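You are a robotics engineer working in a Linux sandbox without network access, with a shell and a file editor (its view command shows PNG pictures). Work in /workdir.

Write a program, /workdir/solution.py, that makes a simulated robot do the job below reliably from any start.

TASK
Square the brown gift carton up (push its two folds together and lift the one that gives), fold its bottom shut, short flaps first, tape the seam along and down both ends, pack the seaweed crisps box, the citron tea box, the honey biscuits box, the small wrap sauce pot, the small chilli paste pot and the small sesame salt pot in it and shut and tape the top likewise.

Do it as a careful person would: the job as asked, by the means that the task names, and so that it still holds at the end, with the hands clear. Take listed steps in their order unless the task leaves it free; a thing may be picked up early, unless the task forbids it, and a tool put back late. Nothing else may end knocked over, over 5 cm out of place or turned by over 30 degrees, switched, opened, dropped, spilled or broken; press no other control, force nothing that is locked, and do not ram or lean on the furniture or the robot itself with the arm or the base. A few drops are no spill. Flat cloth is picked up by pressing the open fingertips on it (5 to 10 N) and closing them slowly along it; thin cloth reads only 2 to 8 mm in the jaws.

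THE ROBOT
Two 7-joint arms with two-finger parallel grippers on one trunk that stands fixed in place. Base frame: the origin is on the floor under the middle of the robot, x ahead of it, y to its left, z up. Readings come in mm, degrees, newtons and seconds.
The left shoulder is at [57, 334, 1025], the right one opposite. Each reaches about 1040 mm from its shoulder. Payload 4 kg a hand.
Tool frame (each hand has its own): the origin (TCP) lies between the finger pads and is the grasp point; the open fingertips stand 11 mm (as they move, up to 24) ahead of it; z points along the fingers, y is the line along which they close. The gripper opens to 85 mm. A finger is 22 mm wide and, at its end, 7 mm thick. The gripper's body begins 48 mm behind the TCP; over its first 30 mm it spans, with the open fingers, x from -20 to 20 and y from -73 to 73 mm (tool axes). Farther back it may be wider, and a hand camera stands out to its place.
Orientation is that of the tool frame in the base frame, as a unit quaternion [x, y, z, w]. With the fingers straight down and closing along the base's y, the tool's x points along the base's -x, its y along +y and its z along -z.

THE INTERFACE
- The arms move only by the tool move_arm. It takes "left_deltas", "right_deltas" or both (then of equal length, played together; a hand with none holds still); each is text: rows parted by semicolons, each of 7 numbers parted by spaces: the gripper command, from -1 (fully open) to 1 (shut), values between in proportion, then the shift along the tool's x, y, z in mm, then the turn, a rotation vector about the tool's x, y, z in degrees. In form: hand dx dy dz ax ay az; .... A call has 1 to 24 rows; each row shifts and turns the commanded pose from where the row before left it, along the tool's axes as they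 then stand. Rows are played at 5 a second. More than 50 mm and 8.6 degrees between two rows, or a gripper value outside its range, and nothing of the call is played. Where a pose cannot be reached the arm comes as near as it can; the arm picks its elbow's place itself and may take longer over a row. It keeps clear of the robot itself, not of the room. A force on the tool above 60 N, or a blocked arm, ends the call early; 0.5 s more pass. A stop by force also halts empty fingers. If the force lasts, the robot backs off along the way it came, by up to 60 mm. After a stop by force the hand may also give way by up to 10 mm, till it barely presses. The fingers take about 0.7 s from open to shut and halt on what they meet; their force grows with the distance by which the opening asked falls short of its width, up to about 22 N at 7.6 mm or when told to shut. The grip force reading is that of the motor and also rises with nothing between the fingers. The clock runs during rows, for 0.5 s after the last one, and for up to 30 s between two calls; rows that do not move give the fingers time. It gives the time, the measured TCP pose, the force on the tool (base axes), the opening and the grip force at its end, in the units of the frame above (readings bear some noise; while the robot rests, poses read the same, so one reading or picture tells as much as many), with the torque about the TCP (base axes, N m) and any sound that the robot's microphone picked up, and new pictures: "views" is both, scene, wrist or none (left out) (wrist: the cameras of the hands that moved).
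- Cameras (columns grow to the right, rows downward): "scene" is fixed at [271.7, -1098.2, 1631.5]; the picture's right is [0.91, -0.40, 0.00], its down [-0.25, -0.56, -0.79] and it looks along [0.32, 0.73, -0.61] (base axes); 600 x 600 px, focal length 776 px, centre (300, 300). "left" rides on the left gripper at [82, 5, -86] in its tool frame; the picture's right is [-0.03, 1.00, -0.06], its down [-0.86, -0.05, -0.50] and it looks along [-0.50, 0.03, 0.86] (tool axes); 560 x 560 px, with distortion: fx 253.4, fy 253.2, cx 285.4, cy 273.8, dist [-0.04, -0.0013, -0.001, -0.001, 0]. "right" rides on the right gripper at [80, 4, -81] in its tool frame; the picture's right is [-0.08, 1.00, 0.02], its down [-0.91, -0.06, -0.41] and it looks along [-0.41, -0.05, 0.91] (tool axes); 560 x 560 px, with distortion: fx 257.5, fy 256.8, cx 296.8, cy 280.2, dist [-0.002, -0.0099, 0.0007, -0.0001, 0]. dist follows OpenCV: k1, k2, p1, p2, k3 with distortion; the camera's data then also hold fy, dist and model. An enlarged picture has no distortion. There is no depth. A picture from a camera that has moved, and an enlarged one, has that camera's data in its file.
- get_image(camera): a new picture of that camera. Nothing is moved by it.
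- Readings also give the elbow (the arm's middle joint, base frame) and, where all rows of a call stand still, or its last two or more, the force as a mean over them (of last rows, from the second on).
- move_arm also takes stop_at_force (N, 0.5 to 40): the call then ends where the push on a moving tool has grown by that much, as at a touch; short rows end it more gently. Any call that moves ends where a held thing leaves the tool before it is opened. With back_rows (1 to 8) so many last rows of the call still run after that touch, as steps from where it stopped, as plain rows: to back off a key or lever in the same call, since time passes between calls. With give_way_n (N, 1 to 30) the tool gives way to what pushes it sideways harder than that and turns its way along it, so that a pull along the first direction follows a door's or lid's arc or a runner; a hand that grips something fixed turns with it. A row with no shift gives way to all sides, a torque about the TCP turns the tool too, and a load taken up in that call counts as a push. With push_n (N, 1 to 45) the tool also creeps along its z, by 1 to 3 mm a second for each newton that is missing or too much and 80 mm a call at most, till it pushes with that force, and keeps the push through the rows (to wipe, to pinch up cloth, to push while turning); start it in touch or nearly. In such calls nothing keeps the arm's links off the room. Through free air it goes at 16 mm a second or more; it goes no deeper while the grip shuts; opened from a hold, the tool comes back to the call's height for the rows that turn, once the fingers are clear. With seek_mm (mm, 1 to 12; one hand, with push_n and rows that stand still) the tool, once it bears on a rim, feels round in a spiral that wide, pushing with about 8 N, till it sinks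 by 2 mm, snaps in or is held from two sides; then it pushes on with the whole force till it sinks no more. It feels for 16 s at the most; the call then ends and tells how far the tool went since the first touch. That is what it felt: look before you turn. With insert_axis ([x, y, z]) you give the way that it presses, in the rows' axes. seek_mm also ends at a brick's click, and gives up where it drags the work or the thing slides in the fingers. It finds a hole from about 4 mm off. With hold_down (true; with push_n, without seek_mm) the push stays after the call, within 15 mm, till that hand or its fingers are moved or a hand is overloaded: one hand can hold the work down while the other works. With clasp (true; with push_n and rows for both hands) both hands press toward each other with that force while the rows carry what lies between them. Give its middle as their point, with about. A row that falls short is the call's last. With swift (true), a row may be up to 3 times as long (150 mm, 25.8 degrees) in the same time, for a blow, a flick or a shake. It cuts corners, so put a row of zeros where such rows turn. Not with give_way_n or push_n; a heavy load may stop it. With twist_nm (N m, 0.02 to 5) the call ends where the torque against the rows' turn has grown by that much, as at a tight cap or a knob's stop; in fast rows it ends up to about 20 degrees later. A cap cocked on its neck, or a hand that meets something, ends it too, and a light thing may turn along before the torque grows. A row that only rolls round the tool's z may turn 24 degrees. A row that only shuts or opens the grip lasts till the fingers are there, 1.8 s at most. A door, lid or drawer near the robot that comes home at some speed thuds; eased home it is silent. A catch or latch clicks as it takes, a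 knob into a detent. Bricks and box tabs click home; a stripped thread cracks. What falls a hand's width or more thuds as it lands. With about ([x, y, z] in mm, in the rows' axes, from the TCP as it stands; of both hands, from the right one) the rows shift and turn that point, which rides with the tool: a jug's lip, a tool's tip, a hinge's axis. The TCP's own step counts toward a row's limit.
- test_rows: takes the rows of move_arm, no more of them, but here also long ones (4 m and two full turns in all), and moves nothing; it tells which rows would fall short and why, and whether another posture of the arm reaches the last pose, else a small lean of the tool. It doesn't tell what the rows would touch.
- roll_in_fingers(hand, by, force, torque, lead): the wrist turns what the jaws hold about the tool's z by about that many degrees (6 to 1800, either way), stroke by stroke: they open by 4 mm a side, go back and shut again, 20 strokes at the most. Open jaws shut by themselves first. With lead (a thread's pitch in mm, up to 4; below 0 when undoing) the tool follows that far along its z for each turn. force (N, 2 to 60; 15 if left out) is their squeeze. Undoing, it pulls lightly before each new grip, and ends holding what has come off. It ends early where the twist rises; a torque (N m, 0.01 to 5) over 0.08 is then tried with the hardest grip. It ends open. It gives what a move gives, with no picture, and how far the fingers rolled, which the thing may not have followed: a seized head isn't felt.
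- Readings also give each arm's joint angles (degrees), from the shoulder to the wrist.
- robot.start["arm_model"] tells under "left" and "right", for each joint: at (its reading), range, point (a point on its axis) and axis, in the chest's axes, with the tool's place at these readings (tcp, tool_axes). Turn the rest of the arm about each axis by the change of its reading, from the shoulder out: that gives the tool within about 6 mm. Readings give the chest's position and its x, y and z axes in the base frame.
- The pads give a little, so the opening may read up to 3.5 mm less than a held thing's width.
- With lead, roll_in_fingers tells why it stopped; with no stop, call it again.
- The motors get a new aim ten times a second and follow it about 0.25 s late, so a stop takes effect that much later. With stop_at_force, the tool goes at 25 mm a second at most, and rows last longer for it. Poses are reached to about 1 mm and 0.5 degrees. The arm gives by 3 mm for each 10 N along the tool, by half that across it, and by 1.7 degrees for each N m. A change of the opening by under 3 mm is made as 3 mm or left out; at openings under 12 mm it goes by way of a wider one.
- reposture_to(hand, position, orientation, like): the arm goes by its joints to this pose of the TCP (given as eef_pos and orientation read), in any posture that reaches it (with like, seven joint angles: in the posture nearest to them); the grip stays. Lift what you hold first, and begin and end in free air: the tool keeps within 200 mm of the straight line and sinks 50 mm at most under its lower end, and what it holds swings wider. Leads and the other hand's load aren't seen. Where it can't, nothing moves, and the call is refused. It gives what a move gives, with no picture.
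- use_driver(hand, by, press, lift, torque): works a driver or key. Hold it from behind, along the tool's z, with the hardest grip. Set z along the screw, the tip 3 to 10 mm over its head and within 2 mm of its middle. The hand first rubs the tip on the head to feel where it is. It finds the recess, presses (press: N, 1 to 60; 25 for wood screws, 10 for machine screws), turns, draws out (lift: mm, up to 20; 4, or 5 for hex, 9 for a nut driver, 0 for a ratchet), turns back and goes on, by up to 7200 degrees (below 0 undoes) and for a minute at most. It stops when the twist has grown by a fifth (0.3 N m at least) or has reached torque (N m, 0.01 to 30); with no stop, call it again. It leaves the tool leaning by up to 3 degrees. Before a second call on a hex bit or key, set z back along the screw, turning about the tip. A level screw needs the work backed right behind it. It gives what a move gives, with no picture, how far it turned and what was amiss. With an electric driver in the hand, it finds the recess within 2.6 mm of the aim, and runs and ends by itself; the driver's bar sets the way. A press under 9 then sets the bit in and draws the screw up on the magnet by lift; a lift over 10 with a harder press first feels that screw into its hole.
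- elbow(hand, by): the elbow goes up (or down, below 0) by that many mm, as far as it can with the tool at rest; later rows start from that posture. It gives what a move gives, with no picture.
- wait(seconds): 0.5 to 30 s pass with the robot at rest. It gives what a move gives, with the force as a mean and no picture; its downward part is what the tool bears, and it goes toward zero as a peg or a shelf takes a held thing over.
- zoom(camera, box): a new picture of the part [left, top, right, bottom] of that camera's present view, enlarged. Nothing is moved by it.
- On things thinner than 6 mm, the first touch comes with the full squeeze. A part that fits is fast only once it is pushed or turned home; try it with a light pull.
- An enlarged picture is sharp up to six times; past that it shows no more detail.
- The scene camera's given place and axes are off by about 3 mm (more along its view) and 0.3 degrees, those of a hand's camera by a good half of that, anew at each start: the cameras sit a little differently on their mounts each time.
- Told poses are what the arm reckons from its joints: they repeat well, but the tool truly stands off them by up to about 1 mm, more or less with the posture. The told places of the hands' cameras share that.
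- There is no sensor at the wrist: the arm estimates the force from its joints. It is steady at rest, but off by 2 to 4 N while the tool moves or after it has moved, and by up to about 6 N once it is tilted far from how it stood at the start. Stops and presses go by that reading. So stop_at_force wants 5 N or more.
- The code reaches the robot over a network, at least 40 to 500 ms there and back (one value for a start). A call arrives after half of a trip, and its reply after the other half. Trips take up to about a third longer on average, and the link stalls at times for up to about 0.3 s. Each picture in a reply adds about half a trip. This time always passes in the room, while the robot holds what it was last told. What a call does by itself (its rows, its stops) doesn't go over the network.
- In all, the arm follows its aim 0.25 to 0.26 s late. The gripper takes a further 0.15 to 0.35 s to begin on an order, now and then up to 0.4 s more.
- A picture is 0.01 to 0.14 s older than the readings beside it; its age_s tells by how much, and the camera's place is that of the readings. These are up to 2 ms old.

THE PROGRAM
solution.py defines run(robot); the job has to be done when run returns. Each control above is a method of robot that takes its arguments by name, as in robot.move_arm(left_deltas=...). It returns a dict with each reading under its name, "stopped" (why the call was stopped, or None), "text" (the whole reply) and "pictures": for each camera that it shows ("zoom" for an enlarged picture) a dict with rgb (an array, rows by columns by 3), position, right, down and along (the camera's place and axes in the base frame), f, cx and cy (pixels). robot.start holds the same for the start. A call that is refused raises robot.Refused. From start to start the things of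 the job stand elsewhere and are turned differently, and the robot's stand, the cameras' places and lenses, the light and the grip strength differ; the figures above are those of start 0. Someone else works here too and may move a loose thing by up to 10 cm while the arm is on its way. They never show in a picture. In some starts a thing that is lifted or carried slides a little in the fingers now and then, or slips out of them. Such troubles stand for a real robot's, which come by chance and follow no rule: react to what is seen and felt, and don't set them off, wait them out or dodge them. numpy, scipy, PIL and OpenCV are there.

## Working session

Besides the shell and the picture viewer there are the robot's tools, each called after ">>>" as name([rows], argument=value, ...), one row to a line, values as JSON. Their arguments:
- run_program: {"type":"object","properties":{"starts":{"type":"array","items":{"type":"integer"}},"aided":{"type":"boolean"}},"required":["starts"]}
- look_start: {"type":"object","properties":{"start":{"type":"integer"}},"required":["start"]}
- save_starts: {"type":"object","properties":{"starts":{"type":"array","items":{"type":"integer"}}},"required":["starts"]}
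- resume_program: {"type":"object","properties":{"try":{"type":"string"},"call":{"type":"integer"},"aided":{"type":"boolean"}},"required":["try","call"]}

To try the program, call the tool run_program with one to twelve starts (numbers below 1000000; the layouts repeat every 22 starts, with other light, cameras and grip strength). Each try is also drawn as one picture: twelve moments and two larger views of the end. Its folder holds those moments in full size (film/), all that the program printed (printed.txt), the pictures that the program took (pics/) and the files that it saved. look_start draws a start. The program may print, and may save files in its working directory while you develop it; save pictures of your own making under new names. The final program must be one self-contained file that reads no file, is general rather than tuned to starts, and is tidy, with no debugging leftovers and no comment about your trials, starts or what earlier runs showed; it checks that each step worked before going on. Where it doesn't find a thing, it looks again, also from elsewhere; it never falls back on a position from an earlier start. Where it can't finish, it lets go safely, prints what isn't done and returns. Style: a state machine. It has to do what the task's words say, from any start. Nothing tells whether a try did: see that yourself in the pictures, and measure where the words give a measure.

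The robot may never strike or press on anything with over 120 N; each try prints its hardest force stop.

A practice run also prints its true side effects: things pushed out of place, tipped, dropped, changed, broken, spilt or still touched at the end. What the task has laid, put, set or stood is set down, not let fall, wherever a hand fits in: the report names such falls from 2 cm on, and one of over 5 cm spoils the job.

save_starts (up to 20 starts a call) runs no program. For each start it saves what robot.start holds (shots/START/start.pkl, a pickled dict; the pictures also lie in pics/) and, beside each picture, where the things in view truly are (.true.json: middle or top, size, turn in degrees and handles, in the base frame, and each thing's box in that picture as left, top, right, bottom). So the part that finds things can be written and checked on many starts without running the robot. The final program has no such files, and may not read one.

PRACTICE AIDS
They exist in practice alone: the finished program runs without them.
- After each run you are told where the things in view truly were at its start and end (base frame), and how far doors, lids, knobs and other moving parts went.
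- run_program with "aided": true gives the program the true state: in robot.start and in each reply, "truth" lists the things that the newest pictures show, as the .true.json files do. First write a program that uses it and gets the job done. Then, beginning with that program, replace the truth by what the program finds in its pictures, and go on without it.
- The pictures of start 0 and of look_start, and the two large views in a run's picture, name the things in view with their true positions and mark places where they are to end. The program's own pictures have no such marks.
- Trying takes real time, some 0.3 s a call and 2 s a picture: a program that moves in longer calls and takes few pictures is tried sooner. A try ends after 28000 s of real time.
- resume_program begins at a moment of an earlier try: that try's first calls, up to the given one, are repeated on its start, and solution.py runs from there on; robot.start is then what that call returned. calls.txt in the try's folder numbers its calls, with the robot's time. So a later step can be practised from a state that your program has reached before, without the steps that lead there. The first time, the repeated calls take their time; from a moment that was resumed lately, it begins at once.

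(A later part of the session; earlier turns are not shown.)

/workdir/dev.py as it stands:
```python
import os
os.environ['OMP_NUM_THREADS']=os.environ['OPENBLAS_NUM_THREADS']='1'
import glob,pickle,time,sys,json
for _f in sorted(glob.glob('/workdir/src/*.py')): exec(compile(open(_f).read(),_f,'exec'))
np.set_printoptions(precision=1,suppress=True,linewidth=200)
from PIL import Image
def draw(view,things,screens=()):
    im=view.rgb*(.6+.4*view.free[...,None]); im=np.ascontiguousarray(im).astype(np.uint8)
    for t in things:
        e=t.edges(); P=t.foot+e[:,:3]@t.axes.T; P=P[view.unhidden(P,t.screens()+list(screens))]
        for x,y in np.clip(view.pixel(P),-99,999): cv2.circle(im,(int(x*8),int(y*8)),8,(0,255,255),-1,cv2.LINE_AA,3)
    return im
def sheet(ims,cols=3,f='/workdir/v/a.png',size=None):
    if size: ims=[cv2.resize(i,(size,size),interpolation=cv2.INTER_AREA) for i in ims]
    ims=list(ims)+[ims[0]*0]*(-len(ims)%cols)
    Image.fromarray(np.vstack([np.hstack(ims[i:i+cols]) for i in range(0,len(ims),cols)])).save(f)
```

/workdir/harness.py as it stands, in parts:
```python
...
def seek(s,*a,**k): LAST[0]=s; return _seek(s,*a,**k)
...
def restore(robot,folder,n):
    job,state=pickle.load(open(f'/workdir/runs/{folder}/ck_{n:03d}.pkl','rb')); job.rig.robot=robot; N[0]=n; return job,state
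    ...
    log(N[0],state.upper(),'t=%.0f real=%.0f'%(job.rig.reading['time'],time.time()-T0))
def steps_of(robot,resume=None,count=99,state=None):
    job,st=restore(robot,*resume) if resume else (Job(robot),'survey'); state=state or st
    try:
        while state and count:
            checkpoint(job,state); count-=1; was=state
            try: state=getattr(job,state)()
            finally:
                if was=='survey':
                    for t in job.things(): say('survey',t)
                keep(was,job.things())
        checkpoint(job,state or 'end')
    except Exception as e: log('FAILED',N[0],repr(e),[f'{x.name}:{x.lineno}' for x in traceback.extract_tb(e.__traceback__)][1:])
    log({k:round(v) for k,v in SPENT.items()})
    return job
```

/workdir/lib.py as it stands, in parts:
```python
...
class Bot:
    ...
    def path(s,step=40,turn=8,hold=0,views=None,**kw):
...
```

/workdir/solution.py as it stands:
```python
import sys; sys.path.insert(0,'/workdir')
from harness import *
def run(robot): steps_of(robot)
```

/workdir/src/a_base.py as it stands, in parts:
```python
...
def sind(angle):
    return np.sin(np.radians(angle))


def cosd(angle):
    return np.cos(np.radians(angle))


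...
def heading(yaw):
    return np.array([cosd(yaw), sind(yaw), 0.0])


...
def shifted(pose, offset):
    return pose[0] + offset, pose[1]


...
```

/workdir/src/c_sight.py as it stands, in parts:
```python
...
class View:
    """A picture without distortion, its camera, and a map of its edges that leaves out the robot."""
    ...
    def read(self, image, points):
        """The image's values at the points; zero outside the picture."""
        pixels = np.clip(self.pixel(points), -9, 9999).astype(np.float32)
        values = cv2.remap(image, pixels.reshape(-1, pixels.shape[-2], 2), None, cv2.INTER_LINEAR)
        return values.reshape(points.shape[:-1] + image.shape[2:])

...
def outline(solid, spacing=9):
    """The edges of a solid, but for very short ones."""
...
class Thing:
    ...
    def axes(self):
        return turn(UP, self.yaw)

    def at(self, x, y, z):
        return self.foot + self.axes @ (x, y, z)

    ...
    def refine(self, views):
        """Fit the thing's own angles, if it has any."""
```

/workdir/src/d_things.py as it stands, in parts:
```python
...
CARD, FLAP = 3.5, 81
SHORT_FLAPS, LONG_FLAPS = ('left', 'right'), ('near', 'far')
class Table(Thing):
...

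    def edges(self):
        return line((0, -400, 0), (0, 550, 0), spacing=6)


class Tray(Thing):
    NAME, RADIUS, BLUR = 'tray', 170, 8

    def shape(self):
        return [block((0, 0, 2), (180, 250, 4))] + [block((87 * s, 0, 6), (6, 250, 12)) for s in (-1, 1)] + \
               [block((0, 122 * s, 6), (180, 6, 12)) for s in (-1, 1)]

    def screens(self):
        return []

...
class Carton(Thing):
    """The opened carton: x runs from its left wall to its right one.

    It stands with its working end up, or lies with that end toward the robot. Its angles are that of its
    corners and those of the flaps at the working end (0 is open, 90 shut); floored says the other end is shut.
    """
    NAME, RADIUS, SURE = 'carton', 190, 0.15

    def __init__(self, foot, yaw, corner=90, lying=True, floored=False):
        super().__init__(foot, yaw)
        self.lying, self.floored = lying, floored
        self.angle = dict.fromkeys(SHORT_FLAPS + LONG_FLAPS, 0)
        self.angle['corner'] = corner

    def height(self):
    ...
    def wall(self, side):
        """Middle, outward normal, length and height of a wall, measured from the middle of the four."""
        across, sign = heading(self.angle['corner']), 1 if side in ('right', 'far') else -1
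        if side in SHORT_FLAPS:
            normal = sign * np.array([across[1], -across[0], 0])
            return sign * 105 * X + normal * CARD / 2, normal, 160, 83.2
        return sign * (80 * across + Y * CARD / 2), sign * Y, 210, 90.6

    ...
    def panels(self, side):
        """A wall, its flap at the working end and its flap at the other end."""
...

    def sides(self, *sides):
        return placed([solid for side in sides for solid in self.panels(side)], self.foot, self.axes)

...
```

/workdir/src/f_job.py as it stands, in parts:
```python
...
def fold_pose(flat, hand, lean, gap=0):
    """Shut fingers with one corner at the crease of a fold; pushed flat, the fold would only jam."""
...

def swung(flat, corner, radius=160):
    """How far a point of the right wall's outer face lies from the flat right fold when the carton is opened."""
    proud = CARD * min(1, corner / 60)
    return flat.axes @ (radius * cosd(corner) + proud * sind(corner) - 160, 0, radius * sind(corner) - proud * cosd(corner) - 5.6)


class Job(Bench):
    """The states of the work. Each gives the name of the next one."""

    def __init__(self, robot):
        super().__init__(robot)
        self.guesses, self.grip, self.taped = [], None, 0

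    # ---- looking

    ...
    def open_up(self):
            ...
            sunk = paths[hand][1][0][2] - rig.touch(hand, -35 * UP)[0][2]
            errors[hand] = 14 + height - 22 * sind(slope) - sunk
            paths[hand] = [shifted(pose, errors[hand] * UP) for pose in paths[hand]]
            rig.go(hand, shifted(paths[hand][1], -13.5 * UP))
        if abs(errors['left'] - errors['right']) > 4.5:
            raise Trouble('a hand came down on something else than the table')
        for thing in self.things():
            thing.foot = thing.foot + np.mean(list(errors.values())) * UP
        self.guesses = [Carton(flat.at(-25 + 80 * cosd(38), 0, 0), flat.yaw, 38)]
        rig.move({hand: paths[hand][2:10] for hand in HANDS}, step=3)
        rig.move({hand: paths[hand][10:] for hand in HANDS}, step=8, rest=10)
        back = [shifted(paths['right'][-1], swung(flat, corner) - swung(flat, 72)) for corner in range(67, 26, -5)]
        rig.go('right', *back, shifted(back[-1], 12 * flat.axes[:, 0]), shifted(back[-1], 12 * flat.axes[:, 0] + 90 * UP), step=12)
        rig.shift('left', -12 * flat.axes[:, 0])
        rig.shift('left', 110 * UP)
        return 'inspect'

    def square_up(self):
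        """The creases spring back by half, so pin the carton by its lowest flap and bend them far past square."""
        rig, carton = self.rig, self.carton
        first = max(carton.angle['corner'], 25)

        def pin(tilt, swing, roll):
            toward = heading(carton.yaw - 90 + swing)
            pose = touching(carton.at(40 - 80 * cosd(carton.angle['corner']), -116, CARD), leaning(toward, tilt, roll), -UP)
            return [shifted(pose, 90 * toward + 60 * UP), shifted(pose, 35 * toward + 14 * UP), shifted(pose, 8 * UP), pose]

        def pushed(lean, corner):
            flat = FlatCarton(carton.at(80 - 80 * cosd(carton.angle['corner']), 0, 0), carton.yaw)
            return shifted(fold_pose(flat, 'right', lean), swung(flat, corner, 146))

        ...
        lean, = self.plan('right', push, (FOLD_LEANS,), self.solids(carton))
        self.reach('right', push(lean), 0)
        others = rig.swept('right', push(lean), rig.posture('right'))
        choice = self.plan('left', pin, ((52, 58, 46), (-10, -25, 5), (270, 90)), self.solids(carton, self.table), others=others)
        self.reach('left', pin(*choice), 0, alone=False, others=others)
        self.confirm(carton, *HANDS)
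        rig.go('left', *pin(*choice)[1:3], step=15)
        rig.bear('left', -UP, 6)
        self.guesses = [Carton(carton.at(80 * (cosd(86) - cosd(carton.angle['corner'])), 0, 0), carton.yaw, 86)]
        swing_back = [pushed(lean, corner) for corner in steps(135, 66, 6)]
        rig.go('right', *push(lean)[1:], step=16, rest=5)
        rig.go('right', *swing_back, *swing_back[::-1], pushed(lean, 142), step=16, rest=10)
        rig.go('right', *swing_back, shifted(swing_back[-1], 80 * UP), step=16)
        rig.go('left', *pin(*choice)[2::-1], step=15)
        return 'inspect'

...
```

```bash
cd /workdir && sed -n 260,480p src/f_job.py
```

```text
        rig.move({hand: paths[hand][2:8] for hand in HANDS}, step=9)
        for hand in HANDS:
            rig.go(hand, *paths[hand][8:], step=9)
        carton.angle.update(left=90, right=90)
        rig.shift('left', 50 * UP - 90 * carton.axes[:, 0])
        return 'fold_long_flaps'

    def push_long_flap(self, hand, side, along, ranges):
        rig, carton = self.rig, self.carton

        def way(tilt, azimuth, roll):
            axes, poses = leaning(heading(carton.yaw + azimuth), tilt, roll), []
            for angle in (-18, *range(0, 91, 9)):
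                point, push = carton.on_flap(side, angle, 60)
                poses.append(touching(point + along * carton.axes[:, 0], axes, push))
            return [shifted(poses[0], 60 * UP)] + poses

        choice = self.plan(hand, way, ranges, self.solids(carton), others=rig.balls(OTHER[hand]))
        self.reach(hand, way(*choice), 0, alone=False)
        rig.go(hand, *way(*choice)[1:], step=10)
        rig.bear(hand, -UP, 6)
        carton.angle[side] = 90

    def fold_long_flaps(self):
        """The left hand folds the far one, the right hand the near one; then the left hand holds both."""
        rig, carton = self.rig, self.carton
        self.push_long_flap('left', 'far', -75, ((52, 60, 44, 68), (180, 192, 168, 204), (180, 0)))
        rig.go('right', backed(rig.aim['right'], 130))
        self.push_long_flap('right', 'near', 10, ((25, 35, 15), (300, 270, 330), (0, 180)))

        def straddle(tilt, swing, roll):
            pose = touching(carton.top(-72), leaning(heading(carton.yaw + 180 + swing), tilt, roll), -UP, 85)
            return [shifted(pose, 85 * UP), shifted(pose, 3 * UP)]

        rig.go('left', *[shifted(rig.aim['left'], 60 * (1 - sind(a)) * carton.axes[:, 1] + 60 * cosd(a) * UP) for a in (75, 60, 45, 30)], step=10)
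        rig.shift('left', 40 * UP)
        choice = self.plan('left', straddle, ((42, 50, 34, 58), (0, 12, 24), (180, 0)), self.solids(carton), width=85, others=rig.balls('right'))
        carton.angle['far'] = 40
        self.reach('left', straddle(*choice), 85, alone=False)
        rig.go('left', straddle(*choice)[1], step=8)
        rig.bear('left', -UP, 10)
        carton.angle['far'] = 90
        rig.shift('right', 70 * UP)
        return 'take_gun'

    # ---- taping

    def gun_pose(self, along, height, lean, grip=None):
        """The hand's pose that puts the roller's middle over the seam; lean swings the handle to the left."""
        position, axes = grip or self.grip
        gun = self.carton.axes @ np.column_stack([(sind(lean), 0, -cosd(lean)), (cosd(lean), 0, sind(lean)), -Y])
        return self.carton.top(along, 0, height) + gun @ (position - Gun.ROLLER), gun @ axes

    def take_gun(self):
        rig = self.rig

        def grip(tilt):
            return Gun.GRIP + 8 * UP, leaning(-X, tilt)

        def way(tilt):
            pose = self.gun.at(*grip(tilt)[0]), self.gun.axes @ grip(tilt)[1]
            return [shifted(pose, 130 * UP), pose]

        def taping(tilt):
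            return [self.gun_pose(*stage, grip(tilt)) for stage in TAPE_WAY]

        merits = {tilt: rig.best('right', way, ((tilt,),), self.solids(self.gun, self.table), 50)[1] - rank * 4 +
                  rig.best('right', taping, ((tilt,),), self.solids(self.gun), 22)[1] for rank, tilt in enumerate((25, 35, 15, 5))}
        tilt = max(merits, key=merits.get)
        self.reach('right', way(tilt), 50, alone=False)
        self.confirm(self.gun, 'right')
        rig.go('right', way(tilt)[1], step=15)
        self.take('right', self.gun, 22)
        self.grip = grip(tilt)
        rig.go('right', way(tilt)[0], step=10)
        return 'tape'

    def tape(self):
        """Up the right wall, along the seam and down the left wall; the left hand steadies the carton."""
        rig, carton = self.rig, self.carton
        right, wall, top = carton.axes[:, 0], 108.5 + Gun.ROLLER_RADIUS, Gun.ROLLER_RADIUS
        roller = self.grip[1].T @ (Gun.ROLLER - self.grip[0])

        def roll(start, end, push, depth):
            """Press the roller on at the start, and roll it to the end."""
            start, end = self.gun_pose(*start), self.gun_pose(*end)
            rig.go('right', shifted(start, -8 * push), step=12, twist=5)
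            rig.go('right', start, step=4)
            rig.bear('right', push, depth, roller)
            rig.go('right', shifted(end, rig.aim['right'][0] - start[0]), step=4)

        self.reach('right', [self.gun_pose(*stage) for stage in TAPE_WAY], alone=False)
        rig.go('right', self.gun_pose(wall + 25, -38, -56))
        roll((wall, -38, -56), (wall, -7, -56), -right, 6)
        rig.go('right', self.gun_pose(wall + 6, -7, -56), self.gun_pose(wall + 3, top + 6, -30), step=8, twist=5)
        roll((99, top, 5), (-20, top, 5), -UP, 5)
        rig.shift('left', 60 * UP - 20 * right, step=10)
        self.park('left')
        rig.shift('right', -75 * right, step=4)
        rig.go('right', self.gun_pose(-95, top + 8, 5), self.gun_pose(-wall - 6, top + 8, 45), self.gun_pose(-wall - 8, -7, 80), step=8, twist=5)

        def steady(along, across, tilt, swing, roll):
            pose = touching(carton.top(along, across), leaning(self.homeward('left', carton.foot, swing), tilt, roll), -UP, 30)
            return [shifted(pose, 70 * UP), shifted(pose, 3 * UP)]

        ranges = (20, 55, -15), (-20, -50), (35, 45, 25, 55), (0, 20, -20, 40), (0, 180)
        choice = self.plan('left', steady, ranges, self.solids(carton), width=30, wanted=25, others=rig.balls('right'))
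        self.reach('left', steady(*choice), 30, alone=False)
        rig.go('left', steady(*choice)[1], step=10)
        rig.bear('left', -UP, 9)
        roll((-wall, -7, 80), (-wall, -38, 80), right, 6)
        rig.go('right', self.gun_pose(-wall - 3, -38, 80), step=4)
        rig.go('left', steady(*choice)[0], step=10)
        self.park('left')
        rig.go('right', self.gun_pose(-wall - 3, -50, 55), self.gun_pose(-wall - 3, -50, 30), self.gun_pose(-wall - 60, -40, 30), step=6, twist=3)
        rig.go('right', self.gun_pose(*TAPE_WAY[-1]))
        self.taped += 1
        return 'stow_gun'

    def stow_gun(self):
        rig = self.rig
        pose = self.gun.at(*self.grip[0]), self.gun.axes @ self.grip[1]
        self.reach('right', [shifted(pose, 110 * UP), pose], alone=False)
        rig.go('right', shifted(pose, 25 * UP), step=12)
        rig.touch('right', -40 * UP)
        self.release('right', 50)
        rig.shift('right', 110 * UP, step=15)
        return 'inspect' if self.taped < 2 else 'finish'

    # ---- packing

    def handling(self, hand, good, width, azimuths, tilt, lift, but):
        """The best way down to the good with this grip, as a function, and its merit."""
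        def way(azimuth):
            pose = good.at(0, 0, 31), good.axes @ leaning(heading(azimuth), tilt)
            return [shifted(pose, lift * UP), pose]

        solids = self.solids(but, self.table)
        choice, merit = self.rig.best(hand, way, (azimuths,), solids, width + 11, wanted=7, fussy=0)
        return lambda: way(*choice), merit

    def transfer_plan(self, hand, good, start, end, lift):
        """Merit, width, way to the start and way to the end of the best grip for moving the good."""
        plans = [(-np.inf,)]
        for (rank, tilt), (width, azimuths) in product(enumerate((10, -12, 18, 0, 30, -20, 40)), good.GRIPS):
            if max(plan[0] for plan in plans) < -5 - rank:
                put, merit = self.handling(hand, end, width, azimuths, tilt, lift, good)
                if merit > WORST_MERIT:
                    fetch, more = self.handling(hand, start, width, azimuths, tilt, 80, good)
                    plans.append((merit + more - rank, width, fetch, put))
        return max(plans, key=lambda plan: plan[0])

    def relay_spots(self, good):
        """Free places on the table between the two arms, the most promising first."""
        places = places_round(self.carton, 330, 15, (0,))
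        gap = gap_to_solids(at_places([(0, 0, 20, 45), (0, 0, 125, 80)], places), self.solids(self.table, good))
        merit = np.minimum(gap - 25, 0) + 2 * np.minimum(self.inward(places) - 60, 0)
        for hand, easy in (('left', 760), ('right', 660)):
            merit -= 0.3 * np.maximum(norm(places[:, :2] - self.rig.arm[hand].shoulder[:2]) - easy, 0)
        for _ in range(4):
            foot = places[merit.argmax(), :3]
            merit[norm(places[:, :3] - foot) < 40] = -np.inf
            for swing in (0, -35, 35, 90) if good.SWING else (0,):
                yield moved(good, foot, yaw_of(self.homeward('right', foot)) + 90 + swing)

    def pack(self):
        """The pots go in first and the boxes on top of them; what neither hand can bring alone is passed on over the table."""
        layer, index = divmod(len(self.packed), 3)
        kind, spacing = ((Pot, 58), (Box, 53))[layer]
        slot = kind(self.carton.at((-1, 1, 0)[index] * spacing, 0, 2 * CARD + layer * Pot.HEIGHT), self.carton.yaw + 90)
        lift = 190 - layer * Pot.HEIGHT
        goods = sorted((good for good in self.goods if isinstance(good, kind)), key=lambda good: good.foot[1])

        def plans():
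            for good in goods:
                for hand in HANDS[::-1]:
                    yield *self.transfer_plan(hand, good, good, slot, lift), hand, good, slot
                for spot in self.relay_spots(good):
                    onward = self.transfer_plan('right', good, spot, slot, lift)[0]
                    if onward > WORST_MERIT:
                        merit, *rest = self.transfer_plan('left', good, good, spot, 80)
                        yield min(merit, onward - 3), *rest, 'left', good, spot

        best = (-np.inf,)
        for tried, plan in enumerate(plans()):
            best = max(best, plan, key=lambda plan: plan[0])
            if best[0] > -14 - 2 * tried:
                break
        if best[0] < WORST_MERIT:
            raise Trouble('the hands have no room or reach for the next %s' % kind.NAME)
        self.transfer(*best[1:])
        if best[-1] is slot:
            self.goods.remove(best[-2])
            self.packed.append(slot)
        return 'pack' if self.goods else 'inspect'

    def transfer(self, width, fetch, put, hand, good, end):
        rig = self.rig
        self.reach(hand, fetch(), min(85, width + 13))
        self.confirm(good, hand)
        rig.go(hand, fetch()[1], step=12)
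        self.take(hand, good, width)
        rig.go(hand, fetch()[0], step=15)
        self.reach(hand, put())
        rig.go(hand, shifted(put()[1], 9 * UP), step=15)
        rig.touch(hand, -22 * UP)
        self.release(hand, width + 8)
        good.foot, good.yaw = end.foot, end.yaw
        rig.go(hand, put()[0], step=15)

    def finish(self):
        for hand in HANDS:
            self.park(hand)
        return None
```

```bash
cd /workdir && ls runs/030_start19 && cat runs/030_start19/log.txt && cut -c1-230 runs/030_start19/moves.txt | sed -n 17,36p
```

```text
calls.txt
ck_000.pkl
ck_012.pkl
ck_031.pkl
ck_034.pkl
film
film.png
log.txt
moves.txt
o_012_survey.jpg
o_018_confirm.jpg
o_034_locate.jpg
o_036_confirm.jpg
pics
printed.txt
solution.py
v_012_survey.pkl
v_018_confirm.pkl
v_034_locate.pkl
v_036_confirm.pkl
0 SURVEY t=0 real=0
   12 survey table [ 495.7 -290.1  732.3] -1.9 s=0.59 
   12 survey instruction board [ 979.3 -144.7  732.3] -109.0 s=0.34 
   12 survey tray [664.5  96.8 732.3] 7.5 s=0.52 err [0.5 0.8 2.3] 1
   12 survey tape gun [ 737.4 -547.   732.3] 1.2 s=0.40 
   12 survey flat carton [ 643.2 -280.2  732.3] -111.2 s=0.53 err [ 1.8 -0.5  2.3]
   12 survey pot [736.9  22.3 736.3] 15.3 s=0.57 err [1.9 1.3 2.3] 22
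   12 survey pot [707.5  87.  736.3] 3.7 s=0.55 err [1.5 1.  2.3] 57
   12 survey pot [703.  169.8 736.3] -2.1 s=0.54 err [1.  0.8 2.3] 89
   12 survey box [630.8  98.5 736.3] -13.7 s=0.65 err [1.8 0.5 2.3] 0
   12 survey box [645.2   4.  736.3] -5.9 s=0.65 err [2.2 1.  2.3] 0
   12 survey box [625.  172.3 736.3] 10.7 s=0.64 err [2.  0.3 2.3] -0
12 MAKE_ROOM t=29 real=30
12 OPEN_UP t=29 real=33
   18 confirm flat carton [ 642.3 -276.2  732.3] -110.6 s=0.26 err [1.  3.5 2.3]
31 INSPECT t=79 real=105
   34 locate flat carton [ 629.7 -310.3  729.4] -111.4 s=0.25 err [ 8.3 22.4 -0.6]
34 MAKE_ROOM t=84 real=111
   36 confirm flat carton [ 648.2 -339.5  729.4] -110.9 s=0.21 err [26.9 -6.8 -0.6]
FAILED 36 Trouble('the flat carton is not where it was') ['make_room:100', 'g:51', 'confirm:101']
{'reposture_to': 37, 'zoom': 6, 'move_arm': 62}
17 zoom open_up:125 
18 zoom open_up:125 
19 move open_up:127 l p[714.2 -82.  773.1] lag[ 0.8 -0.  -0.2] F[ 0.7 -0.5  1.4] w0.0 q[ 38  65  21  53 -34  45 -83] r p[ 566.1 -473.2  775.6] lag[-0.4 -0.1 -0. ] F[-0.2 -0.2 -0.5] w0.0 q[-29  43  -1 112 -73  22 -18] 
20 move open_up:129 l p[714.3 -82.5 755.8] lag[ 0.9 -0.5 17.5] F[-0.6  0.1  2.4] w0.0 q[ 38  67  20  53 -34  44 -82] stopped in row 11 (left hand): the force on the tool changed by as much as was asked; the commanded pose now lies
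21 move open_up:132 l p[713.2 -81.8 755.5] lag[-0.2  0.2 -1.1] F[-0.3 -0.5  0.6] w0.0 q[ 38  67  20  54 -34  43 -83] 
22 move open_up:129 r p[ 566.2 -473.7  757.1] lag[-0.3 -0.6 16.5] F[ 1.1 -1.5  0.3] w0.0 q[-31  46  -4 112 -78  19 -12] stopped in row 11 (right hand): the force on the tool changed by as much as was asked; the commanded pose now 
23 move open_up:132 r p[ 565.9 -472.4  758.8] lag[-0.6  0.7 -0.6] F[ 2.1 -3.   1.9] w0.0 q[-31  45  -4 112 -77  19 -12] 
24 move open_up:138 l p[711.8 -91.2 755.7] lag[ 6.9 13.5 -0.4] F[ 4.1 12.4  1. ] w0.0 q[ 40  67  22  53 -33  44 -86] r p[ 573.3 -461.5  796.3] lag[ -1.7 -10.9  -0.2] F[ -2.9 -13.6   1.4] w0.0 q[-24  40   2 112 -70  22 -25] 
25 move open_up:138 l p[710.  -93.7 755.7] lag[ 4.3  8.7 -0.4] F[2.9 8.5 1.4] w0.0 q[ 40  67  22  53 -34  44 -86] r p[ 573.  -459.5  811.9] lag[-1.1 -6.4 -0.1] F[-2.1 -6.8  0.4] w0.0 q[-23  38   4 112 -66  24 -29] 
26 move open_up:139 l p[ 691.6 -140.1  755.5] lag[ 1.5  3.9 -0.6] F[1.8 4.4 1.9] w0.0 q[ 44  69  23  49 -33  45 -91] r p[ 588.8 -414.6  905.5] lag[ 0.1 -0.4  1.1] F[ 0.2 -3.   1.6] w0.0 q[ -9  28  15 107 -50  35 -54] 
27 move open_up:139 l p[ 691.5 -140.1  755.5] lag[ 1.4  3.9 -0.6] F[1.8 4.4 1.9] w0.0 q[ 44  69  23  49 -33  45 -91] r p[ 588.9 -414.6  905.5] lag[ 0.2 -0.4  1.1] F[ 0.3 -2.9  1.6] w0.0 q[ -9  28  15 107 -50  35 -54] 
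28 move open_up:141 r p[ 552.5 -509.7  880.3] lag[-0.1  0.4 -0.5] F[ 1.  -2.6  1.9] w0.0 q[-24  31  13 107 -53  39 -38] 
29 move open_up:141 r p[ 552.1 -510.5  914. ] lag[-0.5 -0.4 -0.5] F[-0.5 -2.2  0.4] w0.0 q[-23  28  16 105 -48  43 -44] 
30 move open_up:142 l p[ 693.2 -132.4  755.8] lag[-1.1  0.4 -0.3] F[ 0.4 -1.   3.2] w0.0 q[ 43  68  22  50 -33  44 -89] 
31 move open_up:143 l p[ 693.7 -131.9  864.5] lag[-0.6  0.9 -1.6] F[-0.6  0.1 -0.4] w0.0 q[ 43  61  25  45 -30  56 -93] 
32 move inspect:60 r p[ 552.  -510.4  913.6] lag[-0.6 -0.3 -0.9] F[-0.5 -2.2  0.4] w84.9 q[-23  28  16 105 -48  43 -44] 
33 repo inspect:60 r p[ 478.7 -313.7 1025.4] lag F[ 1.  -3.   0.9] w84.9 q[-29  -3 -29 124  -6  25   6] 
34 zoom inspect:60 
35 repo make_room:99 r p[ 626.8 -310.3  883.8] lag F[ 0.5 -0.2  0.4] w84.9 q[ 2 34  0 93  0 38  1] 
36 zoom make_room:100 
```

View /workdir/runs/030_start19/o_034_locate.jpg

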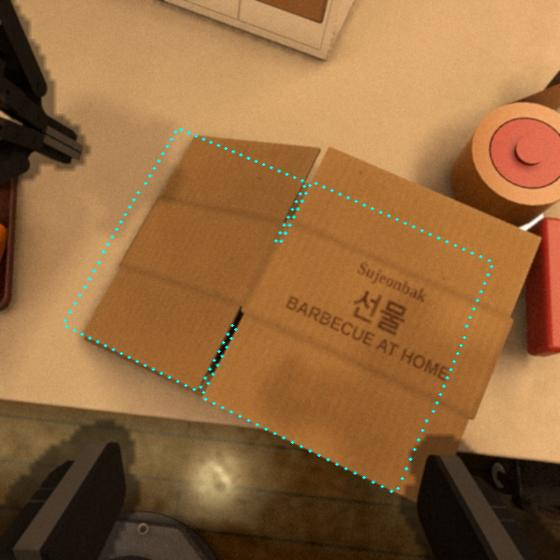

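View /workdir/runs/030_start19/o_018_confirm.jpg

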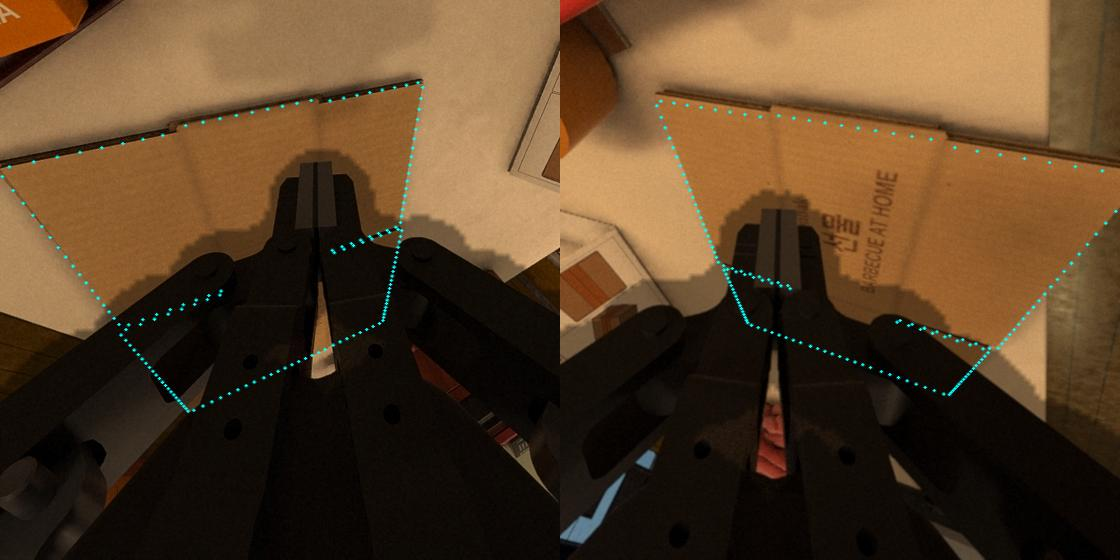

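```bash
cd /workdir && cat > t1.py <<'EOF'
from dev import *
import harness
def load(f):
    raw,things,before,truth=pickle.load(open(f,'rb')); return [View(*r) for r in raw],things,before,truth
V,th,before,T=load('runs/030_start19/v_018_confirm.pkl')
C=T['carton']; tf=np.array(C['centre'])+80*heading(C['yaw'])-2*UP
for rise in (0,1):
    s=deepcopy(before); t=time.time(); s.seek(V,115,12,rise=rise); print(s.foot-tf,s.yaw-C['yaw'],s.score,time.time()-t)
V,th,before,T=load('runs/030_start19/v_034_locate.pkl')
print({k:(v.get('centre'),v.get('now')) for k,v in T.items() if 'wall' in k or k=='carton'})
out=[]
for c in (10,17,24,31,38):
    s=deepcopy(before[0]); s.angle['corner']=c; t=time.time(); s.seek(V,110,30); a=s.score; t1=time.time(); s.refine(V); print(c,s.foot,s.yaw,a,s.score,s.angle,t1-t,time.time()-t1); out.append(draw(V[0],[s]))
sheet(out[1:4],3)
EOF
python t1.py
```

```text
[1.  3.5 2.3] 0.42274560407288675 0.26327398499261856 0.19765019416809082
[0.2 1.8 0.4] 0.14866088619781692 0.3044359836464037 0.37981748580932617
{'carton': ([650.0, -258.0, 732.0], None), 'carton left wall': ([662.0, -227.0, 768.0], 23.6), 'carton back wall': ([597.0, -395.0, 800.0], 156.4)}
10 [ 545.3 -299.   729.4] -110.2685880232667 0.24745164943008782 0.291613808649656 {'left': np.float64(-7.0), 'right': np.float64(-10.0), 'near': np.float64(-1.0), 'far': np.float64(-7.0), 'corner': np.float64(23.5)} 0.4248507022857666 0.4727346897125244
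17 [ 547.8 -297.3  729.4] -111.21720815455976 0.3073685223273542 0.2992125118381555 {'left': np.float64(-3.0), 'right': np.float64(0.0), 'near': np.float64(-8.0), 'far': np.float64(1.0), 'corner': np.float64(20.75)} 0.44054317474365234 0.41671156883239746
24 [ 623.4 -326.5  729.4] -111.15109450488254 0.37692904804491456 0.37064864847982876 {'left': np.float64(-1.0), 'right': np.float64(0.0), 'near': np.float64(1.0), 'far': np.float64(1.0), 'corner': np.float64(24.0)} 0.4231894016265869 0.3915889263153076
31 [ 542.8 -306.3  729.4] -110.16919475656094 0.2805762048319804 0.2497478342306017 {'left': np.float64(-5.0), 'right': np.float64(2.0), 'near': np.float64(0.0), 'far': np.float64(1.0), 'corner': np.float64(30.5)} 0.46553564071655273 0.48374223709106445
38 [ 617.6 -340.9  729.4] -111.16245978184814 0.22460657455570088 0.22306445550817 {'left': np.float64(-2.0), 'right': np.float64(0.0), 'near': np.float64(1.0), 'far': np.float64(-6.0), 'corner': np.float64(36.5)} 0.43833088874816895 0.43671226501464844
```

```bash
cd /workdir && python - <<'EOF'
import re
p='src/d_things.py'; s=open(p).read()
s=s.replace('''    def sides(self, *sides):''','''    def edges(self):
        """All edges of the panels, but for creases that lie too flat to show."""
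        parts = []
        for side in SHORT_FLAPS + LONG_FLAPS:
            wall, *flaps = self.panels(side)
            edges = outline(wall, 18)
            parts.append(edges[np.abs(edges[:, 3:] @ wall.axes[:, 2]) > 0.9])
            for flap, angle in zip(flaps, (self.angle[side], 90 * self.floored)):
                edges = outline(flap)
                parts.append(edges[((edges[:, :3] - flap.centre) @ flap.axes[:, 2] > 1 - FLAP / 2) | (abs(angle) > 25)])
        return np.vstack(parts)

    def sides(self, *sides):''')
open(p,'w').write(s)
EOF
python t1.py | sed 's/np.float64//g'
```

```text
[1.  3.5 2.3] 0.42274560407288675 0.26327398499261856 0.19623994827270508
[0.2 1.8 0.4] 0.14866088619781692 0.3044359836464037 0.36644983291625977
{'carton': ([650.0, -258.0, 732.0], None), 'carton left wall': ([662.0, -227.0, 768.0], 23.6), 'carton back wall': ([597.0, -395.0, 800.0], 156.4)}
10 [ 627.2 -315.2  729.4] -111.34678837896779 0.3773766695263212 0.35897315415571074 {'left': (-2.0), 'right': (-2.0), 'near': (0.0), 'far': (3.0), 'corner': (10.5)} 0.3548855781555176 0.32041120529174805
17 [ 623.3 -326.8  729.4] -111.12289727796397 0.40807927185299964 0.5579687460880429 {'left': (-1.0), 'right': (1.0), 'near': (4.0), 'far': (1.0), 'corner': (24.5)} 0.3875603675842285 0.3204677104949951
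24 [ 623.4 -326.8  729.4] -111.10455996152237 0.5744579078421762 0.556214471079521 {'left': (0.0), 'right': (0.0), 'near': (3.0), 'far': (1.0), 'corner': (24.5)} 0.39531397819519043 0.2948641777038574
31 [ 623.3 -327.   729.4] -111.05280372101542 0.3937146987926551 0.5480398834795346 {'left': (-2.0), 'right': (0.0), 'near': (5.0), 'far': (-2.0), 'corner': (24.75)} 0.39099740982055664 0.3670206069946289
38 [ 617.6 -341.9  729.4] -111.07649453615193 0.3790916635279567 0.35283547246670577 {'left': (0.0), 'right': (0.0), 'near': (1.0), 'far': (-1.0), 'corner': (38.0)} 0.4243354797363281 0.3183469772338867
```

View /workdir/v/a.png

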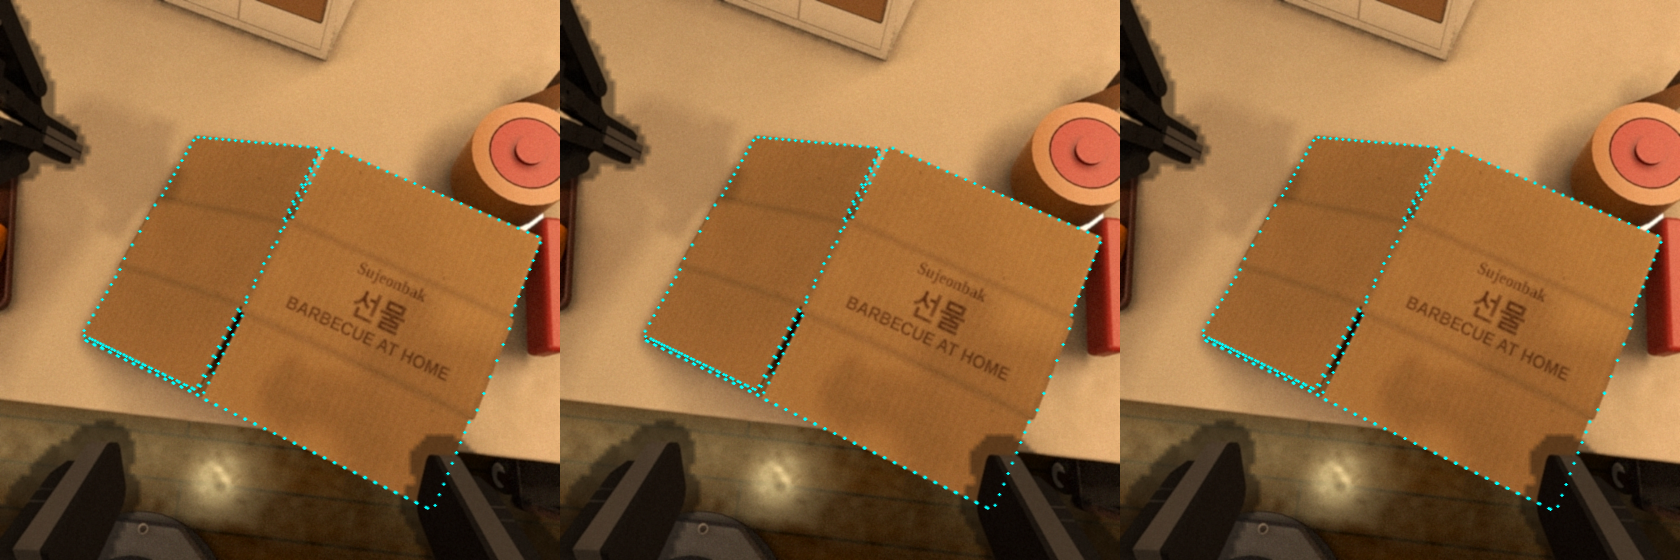

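```bash
cd /workdir && cat > ed.py <<'EOF'
def sub(p,a,b,n=1):
    p='/workdir/'+({'a':'src/a_base.py','b':'src/b_robot.py','c':'src/c_sight.py','d':'src/d_things.py','e':'src/e_bench.py','f':'src/f_job.py'}.get(p,p)); s=open(p).read()
    assert s.count(a)==n,(s.count(a),a); open(p,'w').write(s.replace(a,b))
def cut(p,a,z,b):
    """replace from a up to (not including) z"""
    p='/workdir/'+({'a':'src/a_base.py','b':'src/b_robot.py','c':'src/c_sight.py','d':'src/d_things.py','e':'src/e_bench.py','f':'src/f_job.py'}.get(p,p)); s=open(p).read()
    assert s.count(a)==1,(s.count(a),a); i=s.index(a); j=s.index(z,i+1) if z else len(s); open(p,'w').write(s[:i]+b+s[j:])
def sol(body):
    open('/workdir/solution.py','w').write("import sys; sys.path.insert(0,'/workdir')\nfrom harness import *\ndef run(robot):\n"+''.join('    '+l+'\n' for l in body.strip().split('\n')))
EOF
python - <<'EOF'
from ed import *
sub('f',"[Carton(flat.at(-25 + 80 * cosd(38), 0, 0), flat.yaw, 38)]","[Carton(flat.at(-25 + 80 * cosd(corner), 0, 0), flat.yaw, corner) for corner in (24, 14, 34)]")
sub('f',"first = max(carton.angle['corner'], 25)","first = carton.angle['corner']")
sub('f',"""            return shifted(fold_pose(flat, 'right', lean), swung(flat, corner, 146))""",
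"""            down = -flat.axes @ (cosd(max(corner, 70)), 0, sind(max(corner, 70)))
            return shifted(fold_pose(flat, 'right', lean), swung(flat, corner) + 14 * down)""")
sub('f',"self.guesses = [Carton(carton.at(80 * (cosd(86) - cosd(carton.angle['corner'])), 0, 0), carton.yaw, 86)]",
"self.guesses = [Carton(carton.at(80 * (cosd(corner) - cosd(first)), 0, 0), carton.yaw, corner) for corner in (86, 74, 62, 50)]")
cut('f',"def swung(","class Job",'''def swung(flat, corner):
    """How far the right fold has swung from where it lay when the carton is opened to this angle."""
    proud = CARD * min(1, corner / 60)
    return flat.axes @ (160 * cosd(corner) + proud * sind(corner) - 160, 0, 160 * sind(corner) - proud * cosd(corner) - 5.6)


''')
sub('d',"'carton', 190, 0.15","'carton', 190, 0.25")
sub('harness.py',"def steps_of(robot,resume=None,count=99,state=None):\n    job,st=restore(robot,*resume) if resume else (Job(robot),'survey'); state=state or st",
"def steps_of(robot,resume=None,count=99,state=None,fix=None):\n    job,st=restore(robot,*resume) if resume else (Job(robot),'survey'); state=state or st\n    if fix: fix(job)")
sol('''
def fix(j): j.guesses[0].angle['corner']=24
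steps_of(robot,('030_start19',31),fix=fix)
''')
EOF
```

```text
(no output)
```

>>> resume_program(try="030_start19", call=31, aided=true)

```text
start 19: the program ran to its end; ended at 159 s after 32 calls; force stops 0; side effects: none; picture: runs/031_start19/film.png
truly, at the start (base frame, mm): brown gift carton middle [670.0, -205.0, 732.0], turned -111.0 degrees; seaweed crisps box middle [623.0, 172.0, 752.0], turned 11.0 degrees; brown gift carton inside top [633.0, -190.0, 814.0], turned -111.0 degrees; citron tea box middle [643.0, 3.0, 752.0], turned -6.0 degrees; honey biscuits box middle [629.0, 98.0, 752.0], turned 166.0 degrees; small wrap sauce pot middle [702.0, 169.0, 752.0], turned -91.0 degrees; small chilli paste pot middle [706.0, 86.0, 752.0], turned -53.0 degrees; small sesame salt pot middle [735.0, 21.0, 752.0], turned 173.0 degrees; brown gift carton front bottom flap middle [590.0, -174.0, 732.0], turned to 0.0 degrees (shut 90.0, open 0.0); brown gift carton left bottom flap middle [602.0, -152.0, 739.0], turned to 0.0 degrees (shut 90.0, open 0.0); brown gift carton back bottom flap middle [532.0, -323.0, 742.0], turned to 0.0 degrees (shut 90.0, open 0.0); brown gift carton right bottom flap middle [527.0, -348.0, 735.0], turned to -0.0 degrees (shut 90.0, open 0.0); brown gift carton left wall middle [679.0, -181.0, 739.0], turned to 2.0 degrees (shut 90.0, open 0.0); brown gift carton back wall middle [613.0, -354.0, 742.0], turned to 178.0 degrees (shut 90.0, open 0.0); brown gift carton left top flap middle [756.0, -211.0, 739.0], turned to 0.0 degrees (shut 90.0, open 0.0); brown gift carton front top flap middle [751.0, -236.0, 732.0], turned to 0.0 degrees (shut 90.0, open 0.0)
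truly, at the end (base frame, mm): brown gift carton middle [656.0, -250.0, 732.0], turned -108.0 degrees; seaweed crisps box middle [623.0, 172.0, 752.0], turned 11.0 degrees; brown gift carton inside top [618.0, -237.0, 814.0], turned -108.0 degrees; citron tea box middle [643.0, 3.0, 752.0], turned -6.0 degrees; honey biscuits box middle [629.0, 98.0, 752.0], turned 166.0 degrees; small wrap sauce pot middle [702.0, 169.0, 752.0], turned -91.0 degrees; small chilli paste pot middle [706.0, 86.0, 752.0], turned -53.0 degrees; small sesame salt pot middle [735.0, 21.0, 752.0], turned 173.0 degrees; brown gift carton right wall middle [621.0, -354.0, 814.0], turned to 87.8 degrees (shut 90.0, open 0.0); brown gift carton left wall middle [689.0, -151.0, 814.0], turned to 87.8 degrees (shut 90.0, open 0.0); brown gift carton right bottom flap middle [543.0, -328.0, 814.0], turned to -0.0 degrees (shut 90.0, open 0.0); brown gift carton left bottom flap middle [611.0, -125.0, 814.0], turned to 0.0 degrees (shut 90.0, open 0.0); brown gift carton right top flap middle [700.0, -380.0, 814.0], turned to -0.0 degrees (shut 90.0, open 0.0); brown gift carton left top flap middle [767.0, -177.0, 814.0], turned to 0.0 degrees (shut 90.0, open 0.0); brown gift carton back wall middle [654.0, -256.0, 896.0], turned to 92.2 degrees (shut 90.0, open 0.0); brown gift carton back bottom flap middle [572.0, -228.0, 896.0], turned to 0.0 degrees (shut 90.0, open 0.0)
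truly, parts that move: brown gift carton front bottom flap turns from 90 (shut) to 0 (open) degrees: 0 at the start, 0 to 0.2 on the way, -0 at the end; brown gift carton left bottom flap turns from 90 (shut) to 0 (open) degrees: 0 at the start, 0 to 0 on the way, 0 at the end; brown gift carton back bottom flap turns from 90 (shut) to 0 (open) degrees: 0 at the start, 0 to 0 on the way, 0 at the end; brown gift carton right bottom flap turns from 90 (shut) to 0 (open) degrees: -0 at the start, -0 to -0 on the way, -0 at the end; brown gift carton left wall turns from 90 (shut) to 0 (open) degrees: 2 at the start, 2 to 88 on the way, 87.8 at the end; brown gift carton back wall turns from 90 (shut) to 0 (open) degrees: 178 at the start, 45 to 178 on the way, 92.2 at the end; brown gift carton left top flap turns from 90 (shut) to 0 (open) degrees: 0 at the start, 0 to 0 on the way, 0 at the end; brown gift carton front top flap turns from 90 (shut) to 0 (open) degrees: 0 at the start, 0 to 0 on the way, 0 at the end
```

```bash
cd /workdir && cat > lg.sh <<'EOF'
#!/bin/bash
# lg.sh [run number] [from call] [to call]
d=$(ls -d /workdir/runs/${1:-}* | tail -1)
if [ -z "$2" ]; then echo $d; cut -c1-260 $d/log.txt; else awk -v a=$2 -v b=${3:-9999} '$1>=a && $1<=b' $d/moves.txt | grep -v ' zoom ' | sed -E 's/ +/ /g; s/\[ /[/g; s/ \]/]/g' | { [ -z "$Q" ] && sed -E 's/ q\[[^]]*\]//g' || cat; } | cut -c1-${W:-210}; fi
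EOF
chmod +x lg.sh; ./lg.sh
```

```text
/workdir/runs/031_start19
31 INSPECT t=79 real=81
   34 locate carton [ 623.5 -326.7  729.4] -111.1 s=0.56 n=4 f=2 c=24 err [-0.  -0.2  0. ] lw=23.6
34 SQUARE_UP t=84 real=87
   40 confirm carton [ 622.3 -324.1  729.4] -110.3 s=0.32 n=4 f=2 c=24 err [-1.2  2.4  0. ] rw=23.6
50 INSPECT t=128 real=140
   53 locate carton [ 656.1 -250.   729.4] -108.5 s=0.51 l=3 c=86 err [ 1.1  2.5 -1.3] lw=87.8 rw=87.8
53 ROLL_OVER t=133 real=149
   63 confirm carton [ 653.7 -254.   729.4] -109.4 s=0.22 l=3 c=86 err [-1.3 -1.5 -1.3] lw=87.8 rw=87.8
FAILED 63 Trouble('the carton is not where it was') ['roll_over:225', 'g:51', 'confirm:101']
{'move_arm': 49, 'reposture_to': 29, 'zoom': 4}
```

```bash
cd /workdir && python mont.py v/a.png 1 1120 runs/031_start19/o_063_confirm.jpg 2>&1 | tail -1; cat mont.py; ./lg.sh 031 35 63
```

```text
import sys
from PIL import Image
out=sys.argv[1]; cols=int(sys.argv[2]); sz=int(sys.argv[3]); fs=sys.argv[4:]
rows=(len(fs)+cols-1)//cols
W=Image.new('RGB',(cols*sz,rows*sz))
for i,f in enumerate(fs):
    im=Image.open(f).convert('RGB'); k=sz/max(im.size)
    W.paste(im.resize((int(im.size[0]*k),int(im.size[1]*k)),Image.LANCZOS),((i%cols)*sz,(i//cols)*sz))
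W.save(out)
35 move square_up:166 r p[478.6 -314.2 1008.8] lag[0.4 -0.2 0.4] F[0.8 -1.6 1.1] w0.0 
36 repo square_up:166 r p[543.4 -528.7 894.5] lag F[0.9 -0.3 0.1] w0.0 
37 repo square_up:169 l p[590.2 -244.1 952.2] lag F[-0.6 -0.1 1.7] w0.0 
38 repo square_up:169 l p[433.3 -198.1 812.8] lag F[-0.3 -0.8 0.5] w0.0 
41 move square_up:171 l p[508.3 -243.5 761.5] lag[-0. -0.1 0.1] F[-0.7 1.2 -0.3] w0.0 
42 move square_up:172 l p[508.6 -243.2 755.7] lag[0.3 0.2 0.2] F[-0.7 -0.1 1.5] w0.0 
43 move square_up:172 l p[508.5 -244.2 752.1] lag[0.2 -0.8 2.4] F[-0.1 0. 2.8] w0.0 
44 move square_up:172 l p[508.7 -244.3 751.3] lag[0.4 -0.9 5.2] F[-1.6 1.4 7.6] w0.0 
45 move square_up:175 r p[589.6 -407.1 894.9] lag[-0.2 -0.3 0.7] F[0.2 -1.1 -0.5] w0.0 
46 move square_up:175 r p[642. -272.2 857.6] lag[0.5 -5. 10.] F[-6.1 -8.9 14.6] w0.0 
47 move square_up:176 r p[629.1 -298.7 877.] lag[-0.8 -0. 0.3] F[1.5 -1. 1.4] w0.0 
48 move square_up:176 r p[642.4 -270.2 855.] lag[0.3 -4.6 9.3] F[-5.6 -8.6 12.9] w0.0 
49 move square_up:177 r p[580.9 -431.2 965.5] lag[0. -0.2 0.9] F[2.5 -2.1 1.4] w0.0 
50 move square_up:178 l p[430.3 -198.4 814.] lag[-0.3 -0.4 0.6] F[0.1 -0.6 0.2] w0.0 
51 move inspect:60 r p[580.9 -431.4 965.] lag[0. -0.4 0.4] F[2.3 -1.5 0.9] w85.0 
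52 repo inspect:60 r p[495.6 -276. 1055.4] lag F[1.7 -0.8 -1.4] w85.0 
54 move roll_over:224 r p[495.7 -276. 1055.3] lag[0.1 -0. -0.4] F[1.8 -0.8 -1.4] w30.1 
55 repo roll_over:224 r p[652.9 -555.5 906.5] lag F[-0.5 -2.2 -0.6] w30.1 
56 repo roll_over:224 r p[594.4 -418.8 899.6] lag F[1.7 -2.2 0.2] w30.1 
57 move roll_over:224 l p[430.2 -198.3 813.1] lag[-0.4 -0.3 -0.3] F[-0.2 -1. -0.3] w30.1 
58 repo roll_over:224 l p[441.8 -321.6 1492.1] lag F[0.9 0.3 -1.9] w30.1 
59 repo roll_over:224 l p[302.5 -27.8 1776.6] lag F[1. -0.8 -2.3] w30.1 
60 repo roll_over:224 l p[673.2 -194.6 1118.1] lag F[0.6 0.5 0.] w30.1 
61 repo roll_over:224 l p[709. -78.9 899.3] lag F[1. 0.3 -0.8] w30.1 
```

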